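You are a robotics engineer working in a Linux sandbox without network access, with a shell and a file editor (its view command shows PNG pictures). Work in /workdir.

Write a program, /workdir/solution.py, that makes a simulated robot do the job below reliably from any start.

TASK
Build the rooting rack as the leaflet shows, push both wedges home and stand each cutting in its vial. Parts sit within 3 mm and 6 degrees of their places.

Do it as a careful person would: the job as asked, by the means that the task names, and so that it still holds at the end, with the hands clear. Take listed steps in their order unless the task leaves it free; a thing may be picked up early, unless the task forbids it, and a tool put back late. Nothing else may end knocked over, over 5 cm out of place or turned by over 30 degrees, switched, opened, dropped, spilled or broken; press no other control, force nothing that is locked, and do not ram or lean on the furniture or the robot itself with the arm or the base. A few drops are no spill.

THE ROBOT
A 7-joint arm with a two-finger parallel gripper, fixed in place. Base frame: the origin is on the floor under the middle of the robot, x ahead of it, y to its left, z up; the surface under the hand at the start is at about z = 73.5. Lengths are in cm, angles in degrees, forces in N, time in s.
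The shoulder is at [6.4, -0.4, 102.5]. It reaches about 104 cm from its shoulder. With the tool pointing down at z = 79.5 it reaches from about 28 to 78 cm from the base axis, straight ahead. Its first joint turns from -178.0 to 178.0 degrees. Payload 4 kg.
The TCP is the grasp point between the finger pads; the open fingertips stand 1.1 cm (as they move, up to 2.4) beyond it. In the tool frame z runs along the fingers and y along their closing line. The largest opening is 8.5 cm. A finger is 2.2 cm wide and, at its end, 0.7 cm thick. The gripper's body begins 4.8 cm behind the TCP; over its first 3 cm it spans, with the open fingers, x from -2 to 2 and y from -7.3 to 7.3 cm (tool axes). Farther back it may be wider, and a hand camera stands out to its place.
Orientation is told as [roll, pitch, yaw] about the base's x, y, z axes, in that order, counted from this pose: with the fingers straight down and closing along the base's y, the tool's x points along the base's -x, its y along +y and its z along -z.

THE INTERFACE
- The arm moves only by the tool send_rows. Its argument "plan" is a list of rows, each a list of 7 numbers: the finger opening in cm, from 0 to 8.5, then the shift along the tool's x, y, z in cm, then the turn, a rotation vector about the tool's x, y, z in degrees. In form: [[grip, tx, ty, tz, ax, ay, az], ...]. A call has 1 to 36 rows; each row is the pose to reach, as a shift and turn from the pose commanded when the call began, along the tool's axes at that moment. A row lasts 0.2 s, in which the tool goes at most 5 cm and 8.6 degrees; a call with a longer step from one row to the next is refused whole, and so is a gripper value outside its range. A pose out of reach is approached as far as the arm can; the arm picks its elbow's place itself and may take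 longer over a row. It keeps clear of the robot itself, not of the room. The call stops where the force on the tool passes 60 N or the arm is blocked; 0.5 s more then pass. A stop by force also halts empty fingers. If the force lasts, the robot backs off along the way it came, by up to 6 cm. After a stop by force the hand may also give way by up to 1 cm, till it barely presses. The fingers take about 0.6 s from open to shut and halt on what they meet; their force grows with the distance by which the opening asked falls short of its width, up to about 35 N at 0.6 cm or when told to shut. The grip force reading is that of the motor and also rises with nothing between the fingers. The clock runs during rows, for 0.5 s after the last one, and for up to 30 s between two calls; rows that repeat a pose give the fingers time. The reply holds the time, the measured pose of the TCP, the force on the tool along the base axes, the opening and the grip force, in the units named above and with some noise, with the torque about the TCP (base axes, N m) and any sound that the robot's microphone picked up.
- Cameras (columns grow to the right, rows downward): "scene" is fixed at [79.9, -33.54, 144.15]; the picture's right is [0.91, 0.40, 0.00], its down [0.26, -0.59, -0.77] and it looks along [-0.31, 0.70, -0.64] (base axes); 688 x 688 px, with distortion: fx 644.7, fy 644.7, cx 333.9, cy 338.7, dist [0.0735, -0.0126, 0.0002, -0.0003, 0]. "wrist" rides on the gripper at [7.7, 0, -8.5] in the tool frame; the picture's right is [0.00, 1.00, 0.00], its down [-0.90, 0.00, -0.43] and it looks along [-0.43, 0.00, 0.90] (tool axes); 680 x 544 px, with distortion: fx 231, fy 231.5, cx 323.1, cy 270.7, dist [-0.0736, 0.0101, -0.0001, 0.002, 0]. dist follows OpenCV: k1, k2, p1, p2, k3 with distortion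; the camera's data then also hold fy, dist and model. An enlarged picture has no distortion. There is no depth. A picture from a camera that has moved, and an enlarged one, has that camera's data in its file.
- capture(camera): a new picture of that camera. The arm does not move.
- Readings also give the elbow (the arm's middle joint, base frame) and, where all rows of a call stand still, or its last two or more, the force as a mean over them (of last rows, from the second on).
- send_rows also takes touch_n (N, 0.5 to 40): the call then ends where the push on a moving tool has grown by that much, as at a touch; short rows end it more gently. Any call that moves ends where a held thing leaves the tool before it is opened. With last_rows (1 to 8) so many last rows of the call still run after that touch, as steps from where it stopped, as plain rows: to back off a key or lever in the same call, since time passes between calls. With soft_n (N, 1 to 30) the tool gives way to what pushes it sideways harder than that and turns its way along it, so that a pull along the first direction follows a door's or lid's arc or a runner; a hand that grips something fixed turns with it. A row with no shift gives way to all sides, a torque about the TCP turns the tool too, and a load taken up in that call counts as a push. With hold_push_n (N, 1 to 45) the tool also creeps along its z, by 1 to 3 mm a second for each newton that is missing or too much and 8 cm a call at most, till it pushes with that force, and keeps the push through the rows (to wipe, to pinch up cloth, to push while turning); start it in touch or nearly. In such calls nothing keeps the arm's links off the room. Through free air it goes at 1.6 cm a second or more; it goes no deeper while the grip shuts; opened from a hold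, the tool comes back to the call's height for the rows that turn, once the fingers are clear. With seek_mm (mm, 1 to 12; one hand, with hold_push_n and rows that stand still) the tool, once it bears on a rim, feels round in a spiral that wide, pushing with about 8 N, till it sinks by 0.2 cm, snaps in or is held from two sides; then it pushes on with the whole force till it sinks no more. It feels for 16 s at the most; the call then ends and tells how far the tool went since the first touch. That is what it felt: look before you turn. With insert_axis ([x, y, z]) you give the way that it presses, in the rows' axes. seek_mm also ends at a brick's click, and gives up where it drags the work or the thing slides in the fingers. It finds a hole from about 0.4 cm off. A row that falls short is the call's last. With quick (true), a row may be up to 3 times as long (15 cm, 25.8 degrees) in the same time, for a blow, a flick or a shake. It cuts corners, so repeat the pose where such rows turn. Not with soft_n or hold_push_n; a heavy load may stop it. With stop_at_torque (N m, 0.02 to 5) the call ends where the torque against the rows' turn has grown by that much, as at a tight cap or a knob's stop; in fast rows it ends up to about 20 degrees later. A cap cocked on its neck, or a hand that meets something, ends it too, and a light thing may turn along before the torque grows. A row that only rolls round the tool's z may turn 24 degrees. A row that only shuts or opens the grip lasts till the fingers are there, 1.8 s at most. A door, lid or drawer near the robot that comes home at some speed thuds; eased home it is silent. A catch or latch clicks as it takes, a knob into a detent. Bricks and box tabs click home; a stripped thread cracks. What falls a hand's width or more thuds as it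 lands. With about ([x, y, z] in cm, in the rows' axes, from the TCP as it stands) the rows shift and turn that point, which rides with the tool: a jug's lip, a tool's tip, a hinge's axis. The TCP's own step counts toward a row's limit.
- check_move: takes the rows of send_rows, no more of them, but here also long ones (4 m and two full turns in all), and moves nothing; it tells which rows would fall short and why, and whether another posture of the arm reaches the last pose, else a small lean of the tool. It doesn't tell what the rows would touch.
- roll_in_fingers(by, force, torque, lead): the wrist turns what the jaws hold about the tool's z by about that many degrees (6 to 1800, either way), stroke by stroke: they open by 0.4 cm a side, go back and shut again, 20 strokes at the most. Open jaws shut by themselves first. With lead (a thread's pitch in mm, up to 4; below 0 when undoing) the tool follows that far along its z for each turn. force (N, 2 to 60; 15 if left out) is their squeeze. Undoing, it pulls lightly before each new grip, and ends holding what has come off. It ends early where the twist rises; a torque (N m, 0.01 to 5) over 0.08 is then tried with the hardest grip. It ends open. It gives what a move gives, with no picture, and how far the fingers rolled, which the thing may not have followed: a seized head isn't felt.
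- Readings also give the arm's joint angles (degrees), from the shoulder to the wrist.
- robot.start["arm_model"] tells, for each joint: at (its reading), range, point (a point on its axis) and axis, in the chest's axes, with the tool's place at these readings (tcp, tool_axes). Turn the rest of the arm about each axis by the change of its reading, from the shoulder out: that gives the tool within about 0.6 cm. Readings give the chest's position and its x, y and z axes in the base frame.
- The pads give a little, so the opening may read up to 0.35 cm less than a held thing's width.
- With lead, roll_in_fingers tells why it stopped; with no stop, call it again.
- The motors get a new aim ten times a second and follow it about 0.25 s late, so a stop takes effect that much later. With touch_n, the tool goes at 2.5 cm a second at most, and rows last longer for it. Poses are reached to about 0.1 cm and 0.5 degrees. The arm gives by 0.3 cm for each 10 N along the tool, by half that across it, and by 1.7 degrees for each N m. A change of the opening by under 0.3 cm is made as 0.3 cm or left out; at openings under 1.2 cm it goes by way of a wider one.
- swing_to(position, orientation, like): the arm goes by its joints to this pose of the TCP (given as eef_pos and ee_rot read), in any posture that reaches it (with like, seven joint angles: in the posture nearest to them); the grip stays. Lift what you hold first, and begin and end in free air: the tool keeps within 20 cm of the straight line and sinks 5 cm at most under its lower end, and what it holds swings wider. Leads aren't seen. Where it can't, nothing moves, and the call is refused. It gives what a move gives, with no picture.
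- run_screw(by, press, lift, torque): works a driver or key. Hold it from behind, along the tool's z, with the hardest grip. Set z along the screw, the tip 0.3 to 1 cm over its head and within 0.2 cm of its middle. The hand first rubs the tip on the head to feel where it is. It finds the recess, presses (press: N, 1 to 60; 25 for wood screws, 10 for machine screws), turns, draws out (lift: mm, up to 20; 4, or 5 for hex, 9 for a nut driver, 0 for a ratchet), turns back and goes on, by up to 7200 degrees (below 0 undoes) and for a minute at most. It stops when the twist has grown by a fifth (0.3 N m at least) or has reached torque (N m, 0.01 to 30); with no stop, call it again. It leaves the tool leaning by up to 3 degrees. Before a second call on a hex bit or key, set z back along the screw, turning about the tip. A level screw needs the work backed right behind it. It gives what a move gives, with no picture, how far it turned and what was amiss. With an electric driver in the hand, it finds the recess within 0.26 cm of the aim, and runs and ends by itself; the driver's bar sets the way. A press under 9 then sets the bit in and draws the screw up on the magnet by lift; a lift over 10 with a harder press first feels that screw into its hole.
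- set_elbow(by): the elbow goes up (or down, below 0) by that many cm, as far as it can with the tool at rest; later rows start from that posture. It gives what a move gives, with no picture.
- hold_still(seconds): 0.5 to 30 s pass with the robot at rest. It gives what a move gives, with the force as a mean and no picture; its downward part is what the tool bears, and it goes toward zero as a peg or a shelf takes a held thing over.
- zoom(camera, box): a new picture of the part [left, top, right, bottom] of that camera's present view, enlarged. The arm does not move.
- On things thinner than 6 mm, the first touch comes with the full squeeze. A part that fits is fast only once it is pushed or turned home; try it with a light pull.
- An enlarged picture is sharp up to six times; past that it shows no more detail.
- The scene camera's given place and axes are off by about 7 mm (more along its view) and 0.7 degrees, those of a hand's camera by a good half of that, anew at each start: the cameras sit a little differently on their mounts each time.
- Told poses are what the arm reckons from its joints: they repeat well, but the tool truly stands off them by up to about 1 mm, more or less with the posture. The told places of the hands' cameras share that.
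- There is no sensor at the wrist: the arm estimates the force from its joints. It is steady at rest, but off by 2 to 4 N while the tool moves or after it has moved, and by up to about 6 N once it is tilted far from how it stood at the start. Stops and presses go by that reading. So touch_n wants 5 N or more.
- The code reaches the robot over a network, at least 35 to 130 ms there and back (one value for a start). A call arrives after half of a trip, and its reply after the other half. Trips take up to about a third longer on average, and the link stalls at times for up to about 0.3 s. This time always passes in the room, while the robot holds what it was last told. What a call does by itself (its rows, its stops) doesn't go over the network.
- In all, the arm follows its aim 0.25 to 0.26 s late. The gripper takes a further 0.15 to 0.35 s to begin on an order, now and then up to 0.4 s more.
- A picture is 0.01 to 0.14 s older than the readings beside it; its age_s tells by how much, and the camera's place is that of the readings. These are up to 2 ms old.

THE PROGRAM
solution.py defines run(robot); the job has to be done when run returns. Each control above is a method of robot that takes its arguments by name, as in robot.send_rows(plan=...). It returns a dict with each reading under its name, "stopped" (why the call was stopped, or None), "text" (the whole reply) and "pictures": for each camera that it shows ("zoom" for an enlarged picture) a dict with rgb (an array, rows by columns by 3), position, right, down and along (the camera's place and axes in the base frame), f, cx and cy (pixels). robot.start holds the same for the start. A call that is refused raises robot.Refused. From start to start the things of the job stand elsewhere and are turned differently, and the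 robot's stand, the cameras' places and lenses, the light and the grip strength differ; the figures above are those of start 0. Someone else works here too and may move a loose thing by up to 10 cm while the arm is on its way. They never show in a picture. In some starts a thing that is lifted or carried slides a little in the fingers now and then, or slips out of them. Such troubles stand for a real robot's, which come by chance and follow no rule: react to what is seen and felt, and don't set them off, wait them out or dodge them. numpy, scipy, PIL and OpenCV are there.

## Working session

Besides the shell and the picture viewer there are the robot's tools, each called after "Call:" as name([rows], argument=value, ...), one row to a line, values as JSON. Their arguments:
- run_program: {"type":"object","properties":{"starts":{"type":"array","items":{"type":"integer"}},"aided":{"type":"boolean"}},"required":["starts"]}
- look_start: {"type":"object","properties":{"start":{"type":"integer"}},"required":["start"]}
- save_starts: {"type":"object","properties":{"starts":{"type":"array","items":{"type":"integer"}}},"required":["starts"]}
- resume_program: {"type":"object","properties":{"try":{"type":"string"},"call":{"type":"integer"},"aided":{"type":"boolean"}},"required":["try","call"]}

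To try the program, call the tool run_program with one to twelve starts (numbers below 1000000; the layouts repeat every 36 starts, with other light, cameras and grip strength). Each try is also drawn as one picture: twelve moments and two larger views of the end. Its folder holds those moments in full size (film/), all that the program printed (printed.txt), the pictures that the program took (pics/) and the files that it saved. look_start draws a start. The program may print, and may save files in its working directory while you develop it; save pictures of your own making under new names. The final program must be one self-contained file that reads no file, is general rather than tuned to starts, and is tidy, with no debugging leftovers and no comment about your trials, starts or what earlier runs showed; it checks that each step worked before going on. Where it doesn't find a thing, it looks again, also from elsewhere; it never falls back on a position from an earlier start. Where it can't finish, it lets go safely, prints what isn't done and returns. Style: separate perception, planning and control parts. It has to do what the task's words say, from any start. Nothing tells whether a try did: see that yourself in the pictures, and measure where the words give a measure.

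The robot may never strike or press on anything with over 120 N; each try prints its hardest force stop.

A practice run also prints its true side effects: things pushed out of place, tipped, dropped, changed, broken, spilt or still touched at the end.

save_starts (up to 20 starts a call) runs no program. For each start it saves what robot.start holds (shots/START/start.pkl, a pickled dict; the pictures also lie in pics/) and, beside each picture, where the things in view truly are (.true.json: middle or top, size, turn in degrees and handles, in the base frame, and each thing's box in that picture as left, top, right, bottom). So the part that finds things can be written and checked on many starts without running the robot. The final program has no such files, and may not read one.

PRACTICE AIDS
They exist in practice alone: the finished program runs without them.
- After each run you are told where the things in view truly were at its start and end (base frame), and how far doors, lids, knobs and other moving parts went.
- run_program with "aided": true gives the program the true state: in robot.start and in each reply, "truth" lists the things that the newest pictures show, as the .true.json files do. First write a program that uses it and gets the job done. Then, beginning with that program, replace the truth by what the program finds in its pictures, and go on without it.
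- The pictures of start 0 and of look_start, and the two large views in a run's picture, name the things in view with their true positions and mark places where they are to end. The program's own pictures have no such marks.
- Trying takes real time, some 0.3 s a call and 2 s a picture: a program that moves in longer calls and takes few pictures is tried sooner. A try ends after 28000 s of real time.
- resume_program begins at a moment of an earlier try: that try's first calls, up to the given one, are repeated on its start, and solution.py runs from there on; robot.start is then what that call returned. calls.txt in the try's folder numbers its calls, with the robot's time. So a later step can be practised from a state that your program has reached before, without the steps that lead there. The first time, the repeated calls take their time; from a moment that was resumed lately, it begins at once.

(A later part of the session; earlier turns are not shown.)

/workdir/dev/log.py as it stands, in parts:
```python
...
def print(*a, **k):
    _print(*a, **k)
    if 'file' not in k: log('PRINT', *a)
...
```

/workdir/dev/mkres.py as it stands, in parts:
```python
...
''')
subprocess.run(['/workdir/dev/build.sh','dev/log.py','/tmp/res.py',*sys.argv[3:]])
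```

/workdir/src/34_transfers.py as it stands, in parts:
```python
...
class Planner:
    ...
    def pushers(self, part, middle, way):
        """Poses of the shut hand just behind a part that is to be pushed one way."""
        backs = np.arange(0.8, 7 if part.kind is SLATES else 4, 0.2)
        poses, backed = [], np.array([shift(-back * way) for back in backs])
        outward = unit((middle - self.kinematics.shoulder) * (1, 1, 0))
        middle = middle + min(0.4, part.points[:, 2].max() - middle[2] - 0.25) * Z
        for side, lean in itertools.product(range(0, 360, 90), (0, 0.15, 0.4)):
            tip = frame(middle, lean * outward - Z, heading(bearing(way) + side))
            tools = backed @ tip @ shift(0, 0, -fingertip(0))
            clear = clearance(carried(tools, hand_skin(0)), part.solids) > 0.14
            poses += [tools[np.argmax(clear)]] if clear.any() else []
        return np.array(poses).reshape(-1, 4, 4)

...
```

```bash
cd /workdir; cat src/40_control.py src/50_scout.py
```

```text
# ==================================================================================================
# Control
# ==================================================================================================

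class Setback(Exception):
    """A step did not work out; the job looks again and retries."""


class Hindered(Setback):
    """The hand could not get to where it was meant to go."""


class GiveUp(Exception):
    """The job cannot be finished."""


class Arm:
    """Moves the hand and takes pictures, all in the board frame."""

    def __init__(self, robot):
        self.robot, self.reading, self.opening = robot, robot.start, 8.5
        self.hold = None    # "firm" or "light" while something is carried
        self.mount_errors = {"wrist": np.eye(4), "scene": np.eye(4)}
        self.told_aim, self.readings = told_tool(robot.start), 1
        self.set_board(np.eye(4))

    def set_board(self, board):
        start = self.robot.start
        chest = rigid(np.transpose(start["chest axes"]), start["chest position"])
        self.board, self.kinematics = board, Kinematics(start["arm_model"], inv(board) @ chest)

    @property
    def tool(self):
        return inv(self.board) @ told_tool(self.reading)

    @property
    def aim(self):
        """The pose last commanded, from which the next rows count."""
        return inv(self.board) @ self.told_aim

    @property
    def joints(self):
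        return np.array(self.reading["joint angles"])

    @property
    def width(self):
        return self.reading["grip_width"]

    @property
    def feels_something(self):
        return self.width > 0.15 and self.reading["grasp_force"] > 0.35

    def locate(self, view):
        return view.locate(self.board, self.mount_errors[view.name])

    def view(self, picture, camera):
        return self.locate(View(picture, camera, self.reading))

    def look(self, camera="wrist"):
        return self.view(self.robot.capture(camera=camera)["pictures"][camera], camera)

    def zoom(self, view, points):
        """An enlarged picture of the part of the present view in which the points lie."""
        uv = np.clip(view.project(points), 0, view.size)
        low, high = uv.min(0), uv.max(0)
        half = np.clip((0.55 * (high - low) / view.size).max(), 0.085, 0.5) * view.size
        middle = np.clip((low + high) / 2, half, view.size - half)
        bounds = [int(edge) for edge in (*(middle - half), *(middle + half))]
        picture = self.robot.zoom(camera=view.name, box=bounds)["pictures"]["zoom"]
        return self.view(picture, view.name)

    def note(self, reading, expected, may_touch=False):
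        """Takes in a reading; tells whether the move ended at a touch."""
        self.reading, stopped = reading, reading["stopped"]
        lag = untwist(inv(expected) @ told_tool(reading))  # poses scatter, so the aim is averaged
        self.readings = 1 if norm(lag[:3]) > 0.2 or norm(lag[3:]) > 1 else min(self.readings + 1, 6)
        self.told_aim = expected @ twist(lag / self.readings)
        if self.hold == "firm" and not self.feels_something:
            raise Setback("it slipped out of the fingers")
        if stopped and not may_touch:
            raise Hindered(f"the arm was {stopped}")
        return bool(stopped)

    def send(self, steps, **options):
        plan = [[float(self.opening), *map(float, step)] for step in steps]
        reading = self.robot.send_rows(plan=plan, **options)
        return self.note(reading, self.told_aim @ twist(steps[-1]),
                         may_touch="touch_n" in options or not np.any(steps))

    def trace(self, poses, stride=4.0, **options):
        """Takes the tool through closely spaced poses; tells whether it ended at a touch."""
        poses = list(poses)
        while poses:
            origin, steps = inv(self.aim), [np.zeros(6)]
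            while poses and len(steps) < 30 and norm(steps[-1][3:]) < 130:
                step = untwist(origin @ poses.pop(0))
                change = step - steps[-1]
                count = int(max(norm(change[:3]) / stride, norm(change[3:]) / 8.2)) + 1
                steps += list(np.linspace(steps[-1], step, count + 1)[1:])
            if self.send(steps[1:], **options):
                return True
        return False

    def glide(self, goal, stride=2.0, **options):
        """Moves in a straight line."""
        start = self.aim
        step = untwist(inv(start) @ goal)
        count = int(max(norm(step[:3]) / stride, norm(step[3:]) / 5)) + 1
        return self.trace([start @ twist(step * (k + 1) / count) for k in range(count)], **options)

    def grip(self, opening):
        self.opening, self.hold = opening, None
        self.send([np.zeros(6)] * 2)

    def grip_gently(self, width):
        """Shuts on a soft thing by one least step from just clear of it.

        Jaws that go on from a touch, or that are held well short of their aim, bite hard.
        """
        for clear in width + np.array([0.045] * 5 + [0.0, -0.08]):
            self.grip(width + 0.6)
            self.grip(clear + 0.045)
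            if self.width > clear:
                self.grip(min(self.width, self.opening) - 0.2)
                if self.reading["grasp_force"] > 0.8:
                    return

    def swing(self, posture):
        """Goes by the joints, in short stages: on a long one the arm may take a way of its own."""
        count = int(np.abs(posture - self.joints)[:6].max() / 40) + 1
        for stage in np.linspace(self.joints, posture, count + 1)[1:]:
            told = self.board @ self.kinematics.forward(stage[None])[0][0]
            angles = Rotation.from_matrix(told[:3, :3] @ FINGERS_DOWN).as_euler("xyz", degrees=True)
            try:
                self.note(self.robot.swing_to(position=told[:3, 3].tolist(), like=stage.tolist(),
                                              orientation=angles.tolist()), told)
            except self.robot.Refused:
                self.trace(self.kinematics.forward(between(self.joints, stage))[0])

    def travel(self, posture, points, solids):
        """Takes the arm to a posture, keeping the points (tool frame) clear of the solids."""
        route = plan_route(self.kinematics, self.joints, posture, points, solids, self.hold)
        if route is None:
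            raise Hindered("no free way for the arm")
        for stage in route:
            change = np.abs(stage - self.joints)
            if change[[0, 2, 4, 6]].max() > 20:
                self.swing(stage)
            elif change.max() > 0.5:
                self.trace(self.kinematics.forward(between(self.joints, stage))[0])


# ==================================================================================================
# Perception with the arm's help: keeping track of the bench
# ==================================================================================================

# Where the hand stands, to which side of it the camera is, and how far the fingers lean.
SURVEY = [((20, -11, 22), 180, 12), ((-8, -11, 23), 180, 20), ((-39, -9, 22), 180, 5),
          ((-30, -8, 22), 90, -10), ((0, -5, 22), 90, -62), ((0, -8, 22), 90, -10),
          ((31, -8, 20), 90, -10), ((38, -9, 20), 0, 5), ((8, -11, 23), 0, 20),
          ((-22, -9, 22), 0, 12)]
FAR_SIDE = [((x, 8, 22), 90, -25) for x in span(34)]
PARKED = (0, -16, 32), 90, -25
UNSEEN_LEAFLET = box(span(50), (0, 40), (-1, 0)).moved(shift(0, 10, 0) @ LEAFLET_LEAN)


class Scout:
    """Takes pictures and brings the bench up to date with them."""

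    def __init__(self, arm, bench):
        self.arm, self.bench, self.searches = arm, bench, 0
        self.elusive = set()    # parts that seemed gone, and turned out not to be

    def tour(self, stops, solids):
        """Wrist views from those of the stops that the arm can get to."""
        arm, views = self.arm, []
        arm.grip(8.5)
        skin = hand_skin(arm.opening)
        for stop in stops if arm.joints[6] > 0 else stops[::-1]:
            with suppress(Hindered):
                arm.travel(lookout(arm.kinematics, leaning(*stop), skin, solids), skin, solids)
                views.append(arm.look())
        return views

    def get_bearings(self):
        """Locates the board and calibrates both cameras; gives the wrist views that did it."""
        arm = self.arm
        pictures = arm.robot.start["pictures"]
        views = [arm.view(picture, camera) for camera, picture in pictures.items()]
        for _ in range(3):
            arm.set_board(np.eye(4))
            arm.set_board(guess_board([arm.locate(view) for view in views]))
            afar = self.sight([shift(x, -7, 0)[:3, 3] + span(np.array([13, 12, 0]))
                               for x in (-24, 0, 24)], "scene")
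            tour = self.tour(SURVEY, [BLANKET.swollen(2.0), UNSEEN_LEAFLET])
            board, _ = fit_pose(tour, LANDMARKS, np.eye(4), (1.2, 1.2, 0.4, 0, 0, 1.2))
            arm.set_board(arm.board @ board)
            board, mount, support = calibrate([arm.locate(view) for view in tour])
            if support > 0.6:
                arm.set_board(arm.board @ board)
                arm.mount_errors.update(wrist=mount, scene=scene_mount([*map(arm.locate, afar)]))
                return [*map(arm.locate, tour)]
            views += [*tour, afar[0]]
        raise GiveUp("the work board was not found")

    def survey(self):
        """Finds board, leaflet and parts; gives the order of the cuttings on the leaflet."""
        bench, views = self.bench, self.get_bearings()
        bench.reference = board_colour(views)
        bench.leaflet, _ = find_leaflet(views, bench.reference)
        self.find_lost(views)
        for distance in (0, 4, -4):
            order = read_leaflet(views, bench.leaflet)
            if order:
                return order
            x, y, _ = bench.leaflet[:3, 3]
            views += self.tour([((x + distance, y - 12, 17), 90, -55)], bench.obstacles())
        raise GiveUp("the leaflet could not be read")

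    def find_lost(self, views):
        """Looks in the views for every part whose whereabouts are unknown."""
        bench = self.bench
        finder = Finder(views, bench.reference, bench.hiders())
        finder.discount("glass", moved(LEAFLET.solids, bench.leaflet))
        sought = {colour for part in bench.lost() for colour, _ in part.kind.colours}
        for part in bench.parts:
            if part.kind.colours[0][0] in sought:
                finder.discount(part.kind.colours[0][0], part.solids)
        behind_leaflet = box(span(22), (-1, 40), (-2, 30)).moved(
            frame(bench.leaflet[:3, 3], Z, bench.leaflet[:3, 0]))
        for part in bench.lost():
            kind, hiders = part.kind, bench.hiders()
            solids = [behind_leaflet, *OFF_TABLE, *hiders,
                      *(solid for other in bench.parts for solid in other.solids)]
            twins = [other.pose for other in bench.of([kind]) if other.pose is not None]
            hints = [hint for hint in part.hints if all(gap(hint, twin)[0] > 2 for twin in twins)]
            pose, sure = best_fit([finder.find(kind, solids, hiders),
                                   *(finder.near(kind, hint, hiders) for hint in hints)])
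            enough, plenty = (0.25, 0.35) if kind is VIALS else (0.32, 0.55)
            if part.hints and sure < plenty:
                pose, sure = max((pose, sure), finder.askew(kind, solids, hiders, hints),
                                 key=lambda found: np.nan_to_num(found[1]))
            if sure > enough:
                self.note_found(part, lettering_up(views, pose, hiders) if kind is SLATES else pose)
                finder.discount(kind.colours[0][0], part.solids)

    def note_found(self, part, pose):
        """A part that turns up just where it was keeps what is known about it."""
        for way in [pose, pose @ END_FOR_END] if part.kind is VIALS else [pose]:
            if part.hints and gap(way, part.hints[0])[0] < 0.6:
                part.pose = way
                return self.elusive.add(part)
        part.pose, part.evidence = pose, 0.02 if pose[2, 2] < 0.95 else 1.0

    def review(self, views, parts):
        """Checks that loose parts still show where they were; tells whether all do."""
        for part in parts:
            if colour_share(views, part, self.bench.reference, self.bench.hiders(part)) < 0.1:
                part.lose()
        return all(part.pose is not None for part in parts)

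    def search(self, is_repeat):
        """Looks over the table again, each time from other places, and farther after a failure."""
        self.searches += 1
        aside = 3 * heading(137 * self.searches) + self.searches % 3 * Z
        stops = [stop for stop in SURVEY if stop[2] > -45] + (FAR_SIDE if is_repeat else [])
        views = self.tour([(place + aside, *stance) for place, *stance in stops],
                          self.bench.obstacles())
        self.review(views, self.bench.known())
        self.find_lost(views)

    def sight(self, regions, camera="wrist"):
        """A wide view, and an enlarged one of each set of points."""
        wide = self.arm.look(camera)
        return [wide, *(self.arm.zoom(wide, points) for points in regions)]

    def check_around(self, view, part):
        """Makes sure that nothing near the hand has been moved, maybe into its way."""
        near = [other for other in self.bench.known() if other not in {part, *self.elusive}
                and norm((other.points.mean(0) - self.arm.tool[:3, 3])[:2]) < 20]
        if not self.review([view], near):
            raise Setback("something close by is not where it was")

    def bears_out(self, views, part, pose, support):
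        """Whether edges and colour agree, as far as they are in view, that the part is there."""
        if part in self.elusive:
            return not support < 0.22
        bench = self.bench
        share = colour_share(views, Part(part.kind, pose), bench.reference, bench.hiders(part))
        return not (support < 0.33 or share < 0.1)

    def mouth_known(self, views, part, pose):
        """The pose, but end for end if more has spoken for that in a vial that was found lying."""
        if part.kind is VIALS and part.evidence < 0.5:
            part.evidence += right_way_round(views, pose, self.bench.hiders(part))
            if part.evidence < 0:
                pose, part.evidence = pose @ END_FOR_END, -part.evidence
        return pose

    def confirm(self, part):
        """Takes a close look at a loose part and corrects its pose; gives the wide view."""
        views, hiders = self.sight([part.points]), self.bench.hiders(part)
        pose, support = best_fit(settle_pose(views, part.kind, part.pose, reach, yaw, hiders)
                                 for reach, yaw in ((0.3, 4), (0.1, 1), (1.0, 12)))
        if part.kind is WEDGES:
            rival = best_fit(settle_pose(views, part.kind, other, 0.5, 6, hiders)
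                             for other in other_rests(part.kind, pose))
            if rival[1] > max(0.55, support + 0.1):
                pose, support = rival
        pose = self.mouth_known(views[1:], part, pose)
        distance, angle = gap(pose, part.pose)
        if not self.bears_out(views, part, pose, support):
            part.lose()
            raise Setback(f"the {part.kind.name} is not where it was")
        part.pose = pose
        if distance > 1.0 or angle > 15:
            raise Setback(f"the {part.kind.name} lies otherwise than it seemed")
        return views[0]

    def in_hand(self, views, move):
        """How the tool stands to the part between its fingers; None if that cannot be made out."""
        tool, part = self.arm.tool, move.part
        squash = self.arm.width / move.width if part.kind.is_soft else 1
        flattened = tool @ np.diag([1, squash, 1, 1])
        pose, support = held_pose(views, part.kind.shape, flattened @ inv(move.grasp),
                                  tool @ shift(1.3 * Z), self.bench.hiders(part))
        if support < (0.15 if part in self.elusive else 0.26):
            return None
        return twist(untwist(inv(self.mouth_known(views[1:], part, pose)) @ flattened))

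    def follow_rack(self, views, about, load):
        """Corrects the pose of the rack, which stands loose, if it has clearly shifted."""
        bench = self.bench
        by, support = best_fit(
            fit_pose(views, bench.rack_top(), np.eye(4), (reach, reach, 0, 0, 0, yaw),
                     bench.hiders() + load, about) for reach, yaw in ((0.15, 0.4), (0.8, 3)))
        distance, angle = gap(about, by @ about)
        if support > 0.35 and (distance > 0.2 or angle > 0.5):
            bench.move_rack(by)

    def at_rack(self, seat, part, pose):
        """Views of a part at a seat from both cameras, each trued to the rack as it shows there."""
        bench, middle = self.bench, self.bench.base @ seat.pose
        load = [solid.swollen(0.1) for solid in moved(part.kind.shape.opaque, pose)]
        regions = [apply(middle, mouth + span(np.full(3, 3.5))) for mouth in seat.mouths]
        views = self.sight(regions) + self.sight(regions, "scene")[1:]
        self.follow_rack(views, middle, load)
        for view in views:
            across = frame(middle[:3, 3], np.mean(regions, (0, 1)) - view.eye, view.camera[:3, 0])
            seen, support = fit_pose([view], bench.rack_top(), np.eye(4), (0.1, 0.1, 0, 0, 0, 0),
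                                     bench.hiders() + load, across)
            if support > 0.35:
                view.camera = inv(seen) @ view.camera
        return views

    def check_seated(self, seat, part, place):
        """Measures a part that should be at a place on the base."""
        bench = self.bench
        views = self.at_rack(seat, part, bench.base @ place)
        spread = np.array([0.08, 0.08, 0.08, 0.6, 0.6, 0.6 if part.kind.turns else 0])

        def fit(pose, scale, **search):
            return fit_pose(views, part.kind.shape, pose, scale * spread, bench.hiders(part),
                            **search)

        fits = [fit(bench.base @ place, scale, trust=100) for scale in (1, 7)]
        if part.kind is SLATES:  # it can come to rest on an end of its slot
            fits.append(fit(fit(bench.base @ place, 7, trust=5, guesses=400)[0], 1, trust=100))
        if part.kind is WEDGES:  # it can slide a long way back
            fits += [fit(bench.base @ seat.pose @ shift(-back * X), 5, trust=20)
                     for back in (0.8, 1.6, 2.4)]
        part.pose, support = best_fit(fits)
        if not self.bears_out(views, part, part.pose, support):
            part.lose()
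        if part.pose is None or not seat.takes(bench.base, part.pose):
            raise Setback(f"the {part.kind.name} does not sit in its place")

    def is_still_in(self, seat):
        """Takes a fresh look at a part that a jolt could have shaken out of its seat."""
        bench, part = self.bench, seat.part
        if seat.kind is WEDGES:
            self.tour([((1.2 * seat.pose[0, 3], -8, 20), 90, -35)], bench.obstacles())
            with suppress(Setback):
                self.check_seated(seat, part, seat.pose)
                return (inv(bench.base @ seat.pose) @ part.pose)[0, 3] > -0.12
            return False
        for aside in 0, -15, 15:  # leaves hardly show edge on
            views = self.tour([(PARKED[0] + aside * X, *PARKED[1:])], bench.obstacles())
            if not (views and colour_share(views, part, bench.reference, bench.hiders(part)) < 0.1):
                return True
        part.lose()
        return False
```

```bash
cd /workdir; cat src/60_job.py
```

```text
# ==================================================================================================
# Control: picking, placing and fitting
# ==================================================================================================

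TOUCH = 8.0     # N; a push that counts as a touch
SQUEEZE = 1.0   # by so much the opening asked falls short of the width of a hard part

# Where to aim after each miss: along the hand camera's line of sight, which it judges worst,
# and across it.
FEELERS = 0.12 * np.array([(0, 0), (0, 0), (1, 0), (-1, 0), (0, 1), (0, -1)])


def rocked(stroke):
    """Shifts along a stroke that go up and down through the play of a wedge in its slot.

    A wedge that rubs all the way drags the loose rack along.
    """
    rows = np.arange(29)
    heights = 0.1 * np.cos(np.pi * rows / 3) * np.minimum(1, (28 - rows) / 5)
    return np.outer(np.minimum(1, rows / 21), stroke) + np.outer(heights, Z)


def feed_path(entry):
    """The offsets from its goal that a part passes on its way into a seat."""
    length, out = norm(entry), unit(entry)
    to_go = [length + 0.3]
    if not out[2]:
        return to_go[0] * out + 0.05 * Z + rocked(-to_go[0] * out)
    while to_go[-1] > -0.08:
        is_free = 1.6 < to_go[-1] < length - 0.5
        to_go.append(max(-0.08, to_go[-1] - (0.4 if is_free else 0.12)))
    return np.outer(to_go, out)


class Hand:
    """Carries out transfers, checking each step by sight and touch."""

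    def __init__(self, arm, bench, scout, planner):
        self.arm, self.bench, self.scout, self.planner = arm, bench, scout, planner
        self.move = None            # the transfer whose part is in the fingers
        self.target = np.eye(4)     # the tool pose that the hand is making for

    @property
    def load(self):
        return [self.move.part] if self.move else []

    def points(self):
        """The hand and what it holds, in the tool frame."""
        held = [apply(inv(self.move.grasp), part.kind.shape.skin) for part in self.load]
        return np.vstack([hand_skin(round(self.arm.width, 1)), *held])

    def over(self, tool, posture):
        """The pose raised till hand and load are clear of everything loose, and its posture."""
        tool = shift(max(0, ABOVE_VIALS - apply(tool, self.points())[:, 2].min()) * Z) @ tool
        postures, reached = self.arm.kinematics.follow(tool[None], posture[None])
        return tool if reached[0] else self.arm.kinematics.forward(postures)[0][0], postures[0]

    def rise(self):
        self.arm.glide(self.over(self.arm.aim, self.arm.joints)[0], 3.0)

    def go_over(self, tool, posture, offset=0 * Z):
        self.target = tool
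        posture = self.over(shift(offset) @ tool, posture)[1]
        self.arm.travel(posture, self.points(), self.bench.obstacles(*self.load))

    def lower(self, tool):
        """Goes straight to a pose near things; nothing should be met on the way."""
        if self.arm.glide(tool, touch_n=TOUCH) or gap(self.arm.tool, tool)[0] > 0.5:
            raise Hindered("the hand was held up")

    def reach(self, part, grasp, width, posture):
        """Brings the hand to a pose given in a part's frame, looking at the part on the way."""
        def tool():
            if self.planner.room((part.pose @ grasp)[None], hand_sweep(width), [part])[0] < 0.06:
                raise Setback(f"no room for the fingers at the {part.kind.name}")
            return part.pose @ grasp

        self.arm.grip(width and width + PLAY)
        self.go_over(part.pose @ grasp, posture, 3.5 * Z)
        self.scout.check_around(self.scout.confirm(part), part)
        if self.arm.tool[2, 3] > tool()[2, 3] + 5:
            self.lower(shift(2.5 * Z) @ tool())
            self.scout.confirm(part)
        self.lower(tool())

    def nudge(self, push):
        arm, part = self.arm, push.part
        self.reach(part, push.tool, 0, push.posture)
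        arm.glide(shift(push.stroke) @ arm.aim, 0.3, touch_n=6)
        arm.glide(shift(-0.3 * unit(push.stroke)) @ arm.aim)
        part.pose = push.goal
        part.lose()
        self.rise()

    def pick(self, move):
        arm, part = self.arm, move.part
        self.reach(part, move.grasp, move.width, move.pick)
        if part.kind.is_soft:
            arm.grip_gently(move.width)
        else:
            arm.grip(max(0, move.width - SQUEEZE))
        give = 0.9 if part.kind.is_soft else 0.5
        if not (arm.feels_something and -0.3 < move.width - arm.width < give):
            arm.grip(move.width + PLAY)
            part.lose()
            raise Hindered(f"the {part.kind.name} was not gripped")
        self.move, arm.hold = move, "light" if part.kind.is_soft else "firm"
        part.lose()
        arm.glide(shift(1.5 * Z) @ arm.aim, 0.5)
        self.rise()

    def let_go(self):
        arm, move, self.move = self.arm, self.move, None
        arm.grip(move.width + PLAY)
        arm.glide(arm.aim @ shift(0, 0, -3), 1.0)

    def replan(self):
        """Finds a way on with the grasp that the hand has, or else one to put the load down."""
        self.move = self.planner.onward(self.move) or self.planner.retreat(self.move)

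    def give_back(self, reason):
        self.move = self.planner.retreat(self.move)
        raise Setback(f"the {self.move.part.kind.name} {reason}")

    def adopt(self, grasp):
        """Takes over the grasp as it was measured, and plans anew if the load has slid."""
        move = self.move
        if grasp is None:
            self.scout.elusive.add(move.part)
            if move.seat:
                self.give_back("cannot be made out in the fingers")
            return
        (distance, angle), move.grasp = gap(move.grasp, grasp), grasp
        if distance > 0.5 or angle > 4:
            self.replan()
            raise Setback(f"the {move.part.kind.name} has slid in the fingers")

    def seen_grasp(self):
        region = [apply(self.arm.tool @ inv(self.move.grasp), self.move.part.kind.shape.skin)]
        views = self.scout.sight(region) + self.scout.sight(region, "scene")[1:]
        return self.scout.in_hand(views, self.move)

    def has_load(self):
        """Whether the load is still in the fingers; a light hold is not always felt."""
        return (self.arm.feels_something
                or self.arm.hold == "light" and self.seen_grasp() is not None)

    def set_down(self):
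        arm, move = self.arm, self.move
        self.go_over(move.goal @ move.grasp, move.place)
        self.adopt(self.seen_grasp())
        self.lower(shift(2.0 * Z) @ move.goal @ move.grasp)
        arm.glide(move.goal @ move.grasp, 0.2, touch_n=6)
        self.let_go()
        move.part.pose = move.goal
        if move.is_retreat:  # it may not have been held as it seemed
            move.part.lose()
        self.rise()

    def gauge(self, place):
        """Looks at the load at its seat; gives the grasp, the way to go and the line of sight."""
        arm, move = self.arm, self.move
        views = self.scout.at_rack(move.seat, move.part, arm.tool @ inv(move.grasp))
        grasp = self.scout.in_hand(views, move)
        pose = inv(self.bench.base) @ arm.tool @ inv(move.grasp if grasp is None else grasp)
        return grasp, (pose - place)[:3, 3] @ unit(move.seat.entry), views[0].eye - arm.tool[:3, 3]

    def feed(self, tools, pushes):
        """Follows tool poses till a touch; pushes on down from one that may only be a rub."""
        for _ in range(pushes):
            if not self.arm.trace(tools, touch_n=6):
                return
            below = [tool for tool in tools if tool[2, 3] < self.arm.tool[2, 3] - 0.05]
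            if not 2 < len(below) < len(tools) - 1:
                return
            tools = below

    def find_socket(self, place, grasp, to_go):
        """Swings a vial about its hole in the rail till its foot enters the socket.

        Drawn back through the rail, it would lift the frame off the base.
        """
        move, hole = self.move, (RAIL_SEAT + 0.5 - SOCKET_FLOOR) * Z
        for feeler in FEELERS[1:]:
            if to_go < 0.85 or grasp is None or gap(grasp, move.grasp)[1] > 8:
                return
            move.grasp = grasp
            swung = self.bench.base @ place @ twist([*hole, *15 * feeler, 0]) @ shift(-hole)
            self.feed([swung @ shift(offset) @ grasp for offset in feed_path(to_go * Z)], 3)
            grasp, to_go, _ = self.gauge(place)

    def slide_in(self, place):
        """Feeds the load into its seat, by sight and till a touch."""
        arm, move, entry = self.arm, self.move, self.move.seat.entry
        length, out = norm(entry), unit(entry)

        def tool_at(offset):
            return self.bench.base @ shift(offset) @ place @ move.grasp

        self.lower(tool_at(entry + 0.8 * out + 0.25 * Z))
        grasp, _, sight = self.gauge(place)
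        across = unit(np.cross(out, sight))
        for feeler in FEELERS:
            self.adopt(grasp)
            path = feed_path(entry) + feeler @ [np.cross(out, across), across]
            arm.glide(tool_at(path[0]), 0.5)
            self.feed([*map(tool_at, path[1:])], 4 if out[2] else 1)
            grasp, to_go, _ = self.gauge(place)
            if move.part.kind is VIALS and to_go < length - 0.9:
                return self.find_socket(place, grasp, to_go)
            if to_go < (0.45 if out[2] else 0.8):
                return
            back = self.bench.base[:3, :3] @ out * max(1.5, length + 0.8 - to_go)
            arm.trace([shift(offset) @ arm.aim for offset in rocked(back)])
            grasp, _, _ = self.gauge(place)
        self.give_back("would not go in")

    def fit(self):
        """Takes the load to its seat and lets go of it there."""
        move, seat, part = self.move, self.move.seat, self.move.part
        place = inv(self.bench.base) @ move.goal
        part.hints = part.hints[0], move.goal
        self.go_over(move.goal @ move.grasp, move.place, seat.entry + Z)
        self.adopt(self.seen_grasp())
        self.slide_in(place)
        self.let_go()
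        self.scout.check_seated(seat, part, place)
        self.rise()

    def press_home(self, seat, part):
        """Squeezes a started wedge and its cheek together, which leaves the rack where it is."""
        arm, way = self.arm, (part.pose - self.bench.base @ seat.pose)[:3, 3] * (1, 1, 0)
        width = LOCKED + (round(norm(way), 1) if norm(way) > 0.8 else 0.2)
        plan = self.planner.pressing(seat, part, width)
        if plan is None:
            raise Setback("no room for the fingers at the wedge")
        arm.grip(width + PLAY)
        self.go_over(*plan, -4 * plan[0][:3, 2])
        self.lower(shift(way / 2) @ plan[0])
        arm.glide(plan[0], 0.2)
        arm.grip(LOCKED - SQUEEZE)
        is_home = -0.4 < arm.width - LOCKED < 0.1
        arm.grip(LOCKED + PLAY)
        arm.glide(arm.aim @ shift(0, 0, -4))
        self.scout.check_seated(seat, part, seat.pose)
        if not is_home:
            raise Setback("the wedge did not go home")

    def recover(self, setback=None):
        """Gets the hand back into free air after a setback, and steers clear of the same again."""
        with suppress(Setback):
            if self.move and not self.has_load():
                self.let_go()
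            self.rise()
        if isinstance(setback, Hindered):
            self.planner.shunned.append(self.target)
            if self.move:
                self.replan()

    def withdraw(self):
        """Puts down whatever is in the fingers, and takes the hand well away."""
        arm = self.arm
        for _ in range(4):
            with suppress(Setback):
                self.recover()
                if self.move:
                    self.move = self.planner.retreat(self.move)
                    self.set_down()
                self.go_over(arm.aim, arm.joints, 8 * Z)
                points, solids = self.points(), self.bench.obstacles()
                parked = lookout(arm.kinematics, leaning(*PARKED), points, solids)
                return arm.travel(parked, points, solids)


# ==================================================================================================
# The job
# ==================================================================================================

ATTEMPTS = 24   # transfers and setbacks that one seat may take


class Job:
    def __init__(self, robot):
        self.arm, self.bench, self.seats = Arm(robot), Bench(), []
        self.scout = Scout(self.arm, self.bench)
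        self.planner = Planner(self.arm, self.bench)
        self.hand = Hand(self.arm, self.bench, self.scout, self.planner)
        self.unfound = []   # what the last search did not turn up

    def begin(self, seat):
        """Takes up the part that has to move next, or pushes it free."""
        bench = self.bench
        if bench.lost() != self.unfound or not bench.known(seat.kind):
            self.scout.search(is_repeat=bench.lost() == self.unfound)
            self.unfound = bench.lost()
        for part in bench.known(seat.kind):
            if seat.takes(bench.base, part.pose):
                if seat.kind is WEDGES:
                    self.hand.press_home(seat, part)
                return bench.accept(seat, part)
        move = self.planner.next_move(seat)
        if move is None:
            for part in bench.known(seat.kind):
                part.lose()
            raise Setback(f"no {seat.kind.name} is to be had")
        return self.hand.nudge(move) if isinstance(move, Nudge) else self.hand.pick(move)

    def step(self, seat):
        if not self.hand.move:
            self.begin(seat)
        if self.hand.move:
            self.hand.fit() if self.hand.move.seat else self.hand.set_down()

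    def fill(self, seat):
        for _ in range(ATTEMPTS):
            if seat.part:
                return
            try:
                self.step(seat)
            except Setback as setback:
                print(f"{seat.name}: {setback}")
                self.hand.recover(setback)
        if not seat.part:
            raise GiveUp(f"the {seat.name} could not be fitted")

    def complete(self, seats):
        """Fills the seats in their order, and again any that a part has left meanwhile."""
        for _ in range(5):
            for seat in seats:
                self.fill(seat)
            for seat in seats:
                if seat.kind in (WEDGES, *CUTTINGS.values()) and not self.scout.is_still_in(seat):
                    print(f"{seat.name}: it has worked loose")
                    seat.part.fitted, seat.part = False, None
            if all(seat.part for seat in seats):
                return
        raise GiveUp("the parts will not stay in")

    def build(self):
        self.seats, self.unfound = rack_seats(self.scout.survey()), self.bench.lost()
        self.complete([seat for seat in self.seats if seat.kind in (CHEEKS, SLATES, RAILS, WEDGES)])
        self.complete(self.seats)

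    def run(self):
        try:
            self.build()
        except (GiveUp, Setback, self.arm.robot.Refused) as reason:
            print(f"Giving up: {reason}.")
        finally:
            if self.seats:
                self.hand.withdraw()
        undone = ", ".join(seat.name for seat in self.seats if not seat.part) or "nothing"
        print("Not done:", undone if self.seats else "everything")


def run(robot):
    Job(robot).run()
```

```bash
cd /workdir; cat dev/t_hard.py; cat dev/t_x.py; ls view/f*.png
```

```text
import t_plan, t_plan2
from t_plan import *
real=t_plan.scene
POOL={}
for s in range(36):
    for p in real(s)[1].parts[4:]:
        if p.pose is not None and not (p.kind.is_soft and p.pose[2,2]>0.8): POOL.setdefault(p.kind.name.split()[-1],[]).append(p.pose)
CORE=np.vstack([x.skin(0.3) for x in CUTTING.solids[:4]]); FAN=np.vstack([x.swollen(-0.6).skin(0.3) for x in LEAF_FAN])
def rscene(seed):
    rng=np.random.default_rng(seed); arm,b=real(int(rng.integers(36)))
    for p in b.parts[4:]: p.pose=None
    last=None
    for p in b.parts[:3:-1]:
        mode=rng.random()
            L=POOL[p.kind.name.split()[-1]]; T=L[rng.integers(len(L))].copy(); c=T[:3,3].copy()
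            lying=p.kind is VIALS and abs(T[2,2])<0.5
            if lying and (norm((c-arm.kinematics.shoulder)[:2])>76 or any(o.kind is VIALS and o is not p and o.pose is not None and o.pose[2,2]<0.5 for o in b.parts)): continue
            if p.kind.is_soft: T=shift(*c[:2],0)@turn(Z,bearing(T[:3,2])-bearing(p.kind.rests[0][:3,2]))@p.kind.rests[0]; c=T[:3,3].copy()
            T=shift(c+np.r_[rng.normal(size=2)*(0.1 if lying else 1.5),0])@turn(Z,rng.normal()*(1 if lying else 25))@shift(-c)@T
            if p.kind.is_soft and mode<0.5 and last is not None and n<300:
                c=last[:3,3]; T=shift(c+(last[:3,0]*rng.choice([-1,1])*rng.uniform(1.8,4)+last[:3,2]*rng.uniform(-4,6))*(1,1,0))@turn(Z,rng.choice([0,180])+rng.normal()*15)@shift(-c)@last
                if box(BOARD_X,BOARD_Y,span(99)).distance(T[:3,3])>-1.2: continue
            home=p.kind.is_soft and mode>0.9 or p.kind is VIALS and mode>0.95
            if home: T=shift(*(TUBES if p.kind.is_soft else RINGS)[rng.integers(4)],TUBE_TOP*p.kind.is_soft)
            elif (ground_height(apply(T,Z))<0)!=(ground_height(c)<0): continue
            p.pose=T; hard=[*([] if home else FIXTURES.solids),*b.rack(),*moved(LEAFLET.solids,b.leaflet),*(x for o in b.parts if o is not p for x in o.solids[:4])]
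            fans=[x.swollen(-0.6) for o in b.parts if o is not p and o.kind.is_soft for x in o.solids[4:]]
            core=apply(T,CORE if p.kind.is_soft else p.kind.shape.skin)
            if p.kind.is_soft and clearance(apply(T,FAN)[None],hard+fans)[0]<0: continue
            if clearance(core[None],hard)[0]>(0.1 if p.kind.is_soft else 0.2) and clearance(core[None],fans)[0]>0 and (p.kind is not VIALS or lying or box(BOARD_X,BOARD_Y,span(99)).distance(T[:3,3])<-1.4 or T[2,3]<-0.5): break
        if p.kind.is_soft and not home: last=T
    return arm,b
def draw(b,name):
    img=np.full((45*14,104*14,3),255,np.uint8); px=lambda p:(int((p[0]+52)*14),int((19-p[1])*14))
    cv2.rectangle(img,px((-44,9)),px((44,-23.5)),(0,0,0)); col=dict(purple=(200,0,150),green=(0,160,0),red=(0,0,255),yellow=(0,190,210),wedge=(0,0,0),vial=(255,150,0))
    for s in [*FIXTURES.solids,*BASE.solids]: cv2.fillConvexPoly(img,cv2.convexHull(np.array([px(p) for p in s.skin(0.5)])),(200,200,200))
    for p in b.parts:
        for s in p.solids: cv2.polylines(img,[cv2.convexHull(np.array([px(q) for q in s.skin(0.3)]))],True,col.get(p.kind.name.split()[0],(0,100,160)))
    cv2.putText(img,str(name),(5,20),0,0.7,(0,0,0)); return img
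import copy
SEED=[0]; FAILS=[]
class Stop(Exception): pass
nm=Planner.next_move
def next_move(self,seat):
    t=time.time(); m=nm(self,seat); t=time.time()-t
    if self.bench.brush: self.arm.out.append(f'BRUSH{self.bench.brush}')
    if m and m.part.kind.is_soft and m.part.pose[2,2]>0.8: self.arm.out.append(f'UP{tilt(m.part.pose@m.grasp) if hasattr(m,"grasp") else "NUDGE"}')
    if m is None: cv2.imwrite(f'view/f{SEED[0]}.png',draw(self.bench,f'{SEED[0]} {seat.name}')); FAILS.append(copy.deepcopy((self.arm.board,[(p.pose,p.fitted) for p in self.bench.parts],seat.name))); pickle.dump(FAILS[-1],open(f'exp/fail{SEED[0]}.pkl','wb')); raise Stop
    if t>25: self.arm.out.append(f'T{t:.0f}')
    return m
Planner.next_move=next_move
t_plan2.scene=rscene
if __name__=='__main__':
    for s in (range(*map(int,sys.argv[1].split(':'))) if ':' in sys.argv[1] else map(int,sys.argv[1:])):
        SEED[0]=s
        try: t_plan2.sim(s,False)
        except Stop: print(s,'**FAIL**',FAILS[-1][2],flush=True)
        except Exception as e: print(s,'**EXC',repr(e),flush=True)
from t_hard import *
def failed(s):
    arm,b=rscene(s); _,parts,name=pickle.load(open(f'exp/fail{s}.pkl','rb'))
    for p,(pose,f) in zip(b.parts,parts): p.pose,p.fitted=pose,f
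    arm.__class__=t_plan2.A2; arm.out=[]; arm.q=lookout(arm.kinematics,leaning(*SURVEY[-1]),hand_skin(8.5),[BLANKET])
    return Planner(arm,b),b,[x for x in rack_seats(list(CUTTINGS)) if x.name==name][0]
if __name__=='__main__':
  for s in map(int,sys.argv[1:]):
    P,b,seat=failed(s); print(s,seat.name,'shoulder',P.kinematics.shoulder,'leaflet',b.leaflet[:3,3])
    for p in b.known(seat.kind):
        G,W,C=grasps_of(p.kind); print(p.pose[:3,3],p.pose[:3,0],p.pose[:3,2],'dist',norm((p.pose[:3,3]-P.kinematics.shoulder)[:2]))
        q,c=P.stations(p.pose@G,W,[p])
        for w in set(W):
            T=(p.pose@G)[W==w]; ok=(-T[:,2,2]>0.15)&(np.abs(T[:,2,1])<0.3)
            if not ok.any(): continue
            r=P.room(T[ok],hand_sweep(w),[p]); print(' w',w,'room',np.sort(r)[-4:],'n room',(r>0.2).sum(),'tilts',sorted({tilt(t) for t in T[ok][r>0.2]}),'ik',P.kinematics.solve(T[ok][r>0.2])[1].sum() if (r>0.2).any() else 0,'feasible',np.isfinite(c[W==w]).sum())
        if p.kind is not VIALS: print(' pushes',[(round(float(c),1),n.stroke[:2].round(1).tolist()) for c,n in P.pushes(p,(2.0,3.5,5.0))])
view/f1.png
view/f103.png
view/f136.png
view/f15.png
view/f16.png
view/f205.png
view/f3.png
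```

```bash
cd /workdir; time timeout 550 dev/py dev/t_x.py 205 2>&1 | tail -30
```

```text
205 green cutting shoulder [-10.23 -63.69  28.06] leaflet [-3.  14.  -0.3]
[41.41  6.13  1.55] [-0.3  -0.96  0.  ] [-0.95  0.29 -0.1 ] dist 86.84504751365203
 w 2.9 room [-0.19 -0.19 -0.17 -0.17] n room 0 tilts [] ik 0 feasible 0
 w 2.45 room [0.85 0.85 0.91 0.91] n room 12 tilts [6, 12] ik 0 feasible 0
 pushes []
real	0m5.858s
user	0m4.569s
sys	0m0.355s
```

```bash
cd /workdir; cp -r src src_076; python3 - <<'E'
import sys
sys.path.insert(0,'/workdir/dev'); from ed import *
sub('34_transfers.py','(0, 0.15, 0.4))','(0, 0.15, 0.4, 0.8))')
E
dev/build.sh; (time timeout 550 dev/py dev/t_hard.py 103 205 136) 2>&1 | tail -30
```

```text
103 T29 [wed 4.4 -13,-14] BRUSH0.3 <nudge wed [-2.9 -2.4]> [wed 4.4 15,-14] !wed11 [pur 2.9 -5,-10] BRUSH0.3 <nudge gre [-1.4 -3.5]> BRUSH0.3 [gre 2.9 -5,-10] BRUSH0.3 <nudge red [-5.   1.7]> <nudge red [-3.6  1.2]> [red 2.9 18,-19] [yel 2.9 18,-19] 163
205 T26 <nudge wed [10.3  0.1]> T27 [wed 1.2 15,-14] [pur 2.45 -5,-10] BRUSH0.9 <nudge gre [-3.9 -3.6]> BRUSH0.6 <nudge gre [ 0.8 -3.7]> BRUSH0.3 <nudge gre [ 1.2 -5.2]> [gre 2.45 18,-19] (out1) BRUSH0.9 <nudge red [-1.5 -1.7]> BRUSH0.6 <nudge red [-2.5 -2.8]> BRUSH0.6 [red 2.9 -5,-10] [yel 2.9 -5,-10] 202
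136 **FAIL** right wedge

real	6m44.711s
user	6m31.710s
sys	0m2.297s
```

View /workdir/view/f136.png

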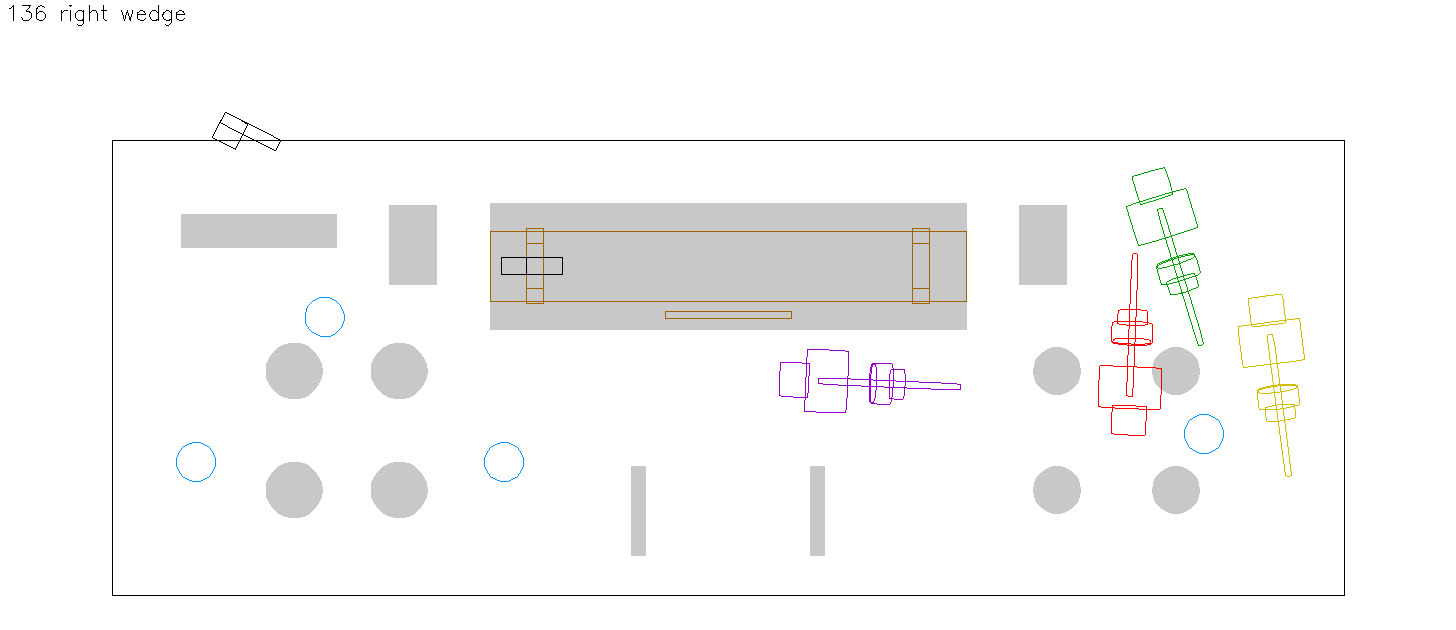

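```bash
cd /workdir; time timeout 550 dev/py dev/t_x.py 136 2>&1 | tail -30
```

```text
136 right wedge shoulder [  8.28 -58.75  28.08] leaflet [-3.  14.  -0.3]
[-33.93   9.95  -0.3 ] [ 0.89 -0.45  0.  ] [-0.45 -0.89  0.  ] dist 80.63511696638916
 w 2.0 room [0.   0.   0.12 0.12] n room 0 tilts [] ik 0 feasible 0
 w 4.4 room [0. 0. 0. 0.] n room 0 tilts [] ik 0 feasible 0
 pushes []
real	0m4.304s
user	0m3.535s
sys	0m0.202s
```

```bash
cd /workdir; dev/build.sh; cat dev/build.sh; awk 'length>100{print FILENAME": "FNR}' solution.py; grep -n "print(\|open(\|pickle\|TODO\|debug\|start [0-9]\|trial" solution.py; python3 - <<'E'
import ast,re,collections
s=open('/workdir/solution.py').read(); t=ast.parse(s)
defs=[]
for n in ast.walk(t):
    if isinstance(n,(ast.FunctionDef,ast.ClassDef)): defs.append(n.name)
for n in t.body:
    if isinstance(n,ast.Assign):
        for x in n.targets:
            defs+= [y.id for y in ast.walk(x) if isinstance(y,ast.Name)]
    if isinstance(n,(ast.Import,ast.ImportFrom)): defs+=[(a.asname or a.name) for a in n.names]
words=collections.Counter(re.findall(r'\w+',s))
print('used once:',[d for d in defs if words[d]<2])
# unused args / locals
for n in ast.walk(t):
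    if isinstance(n,ast.FunctionDef):
        loads={x.id for x in ast.walk(n) if isinstance(x,ast.Name) and isinstance(x.ctx,ast.Load)}
        stores={x.id for x in ast.walk(n) if isinstance(x,ast.Name) and isinstance(x.ctx,ast.Store)}|{a.arg for a in n.args.args}
        u=[x for x in stores-loads if x not in('_','self')]
        if u: print(n.name,u)
L=s.split('\n')
for i,l in enumerate(L):
    if l.startswith('# ====') and L[i+1].startswith('# ') and not L[i+1].startswith('# =='):
        print(i,repr(L[i-2]),repr(L[i-1]),L[i+1])
    if l!=l.rstrip(): print('trailing',i)
print(repr(s[-60:]))
E
md5sum solution.py
```

```text
#!/bin/bash
cd /workdir
cat src/*.py "$@" > solution.py
python3 -c "import ast;ast.parse(open('solution.py').read())"
2438:                print(f"{seat.name}: {setback}")
2450:                    print(f"{seat.name}: it has worked loose")
2465:            print(f"Giving up: {reason}.")
2470:        print("Not done:", undone if self.seats else "everything")
used once: ['__post_init__']
19 'from scipy.spatial.transform import Rotation' '' # Geometry
232 '' '' # The kit and the hand
565 '' '' # Perception: pictures and edge fitting
737 '' '' # Perception: the work board and the wrist camera's true mount
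809 '' '' # Perception: finding loose parts
1112 '' '' # Perception: the leaflet
1168 '' '' # Planning: the arm's postures and paths
1353 '' '' # Planning: grasps and transfers
1723 '' '' # Control
1875 '' '' # Perception with the arm's help: keeping track of the bench
2117 '' '' # Control: picking, placing and fitting
2391 '' '' # The job
's else "everything")\n\n\ndef run(robot):\n    Job(robot).run()\n'
73a115d5b1feab28858deffd35c3e3ec  solution.py
```

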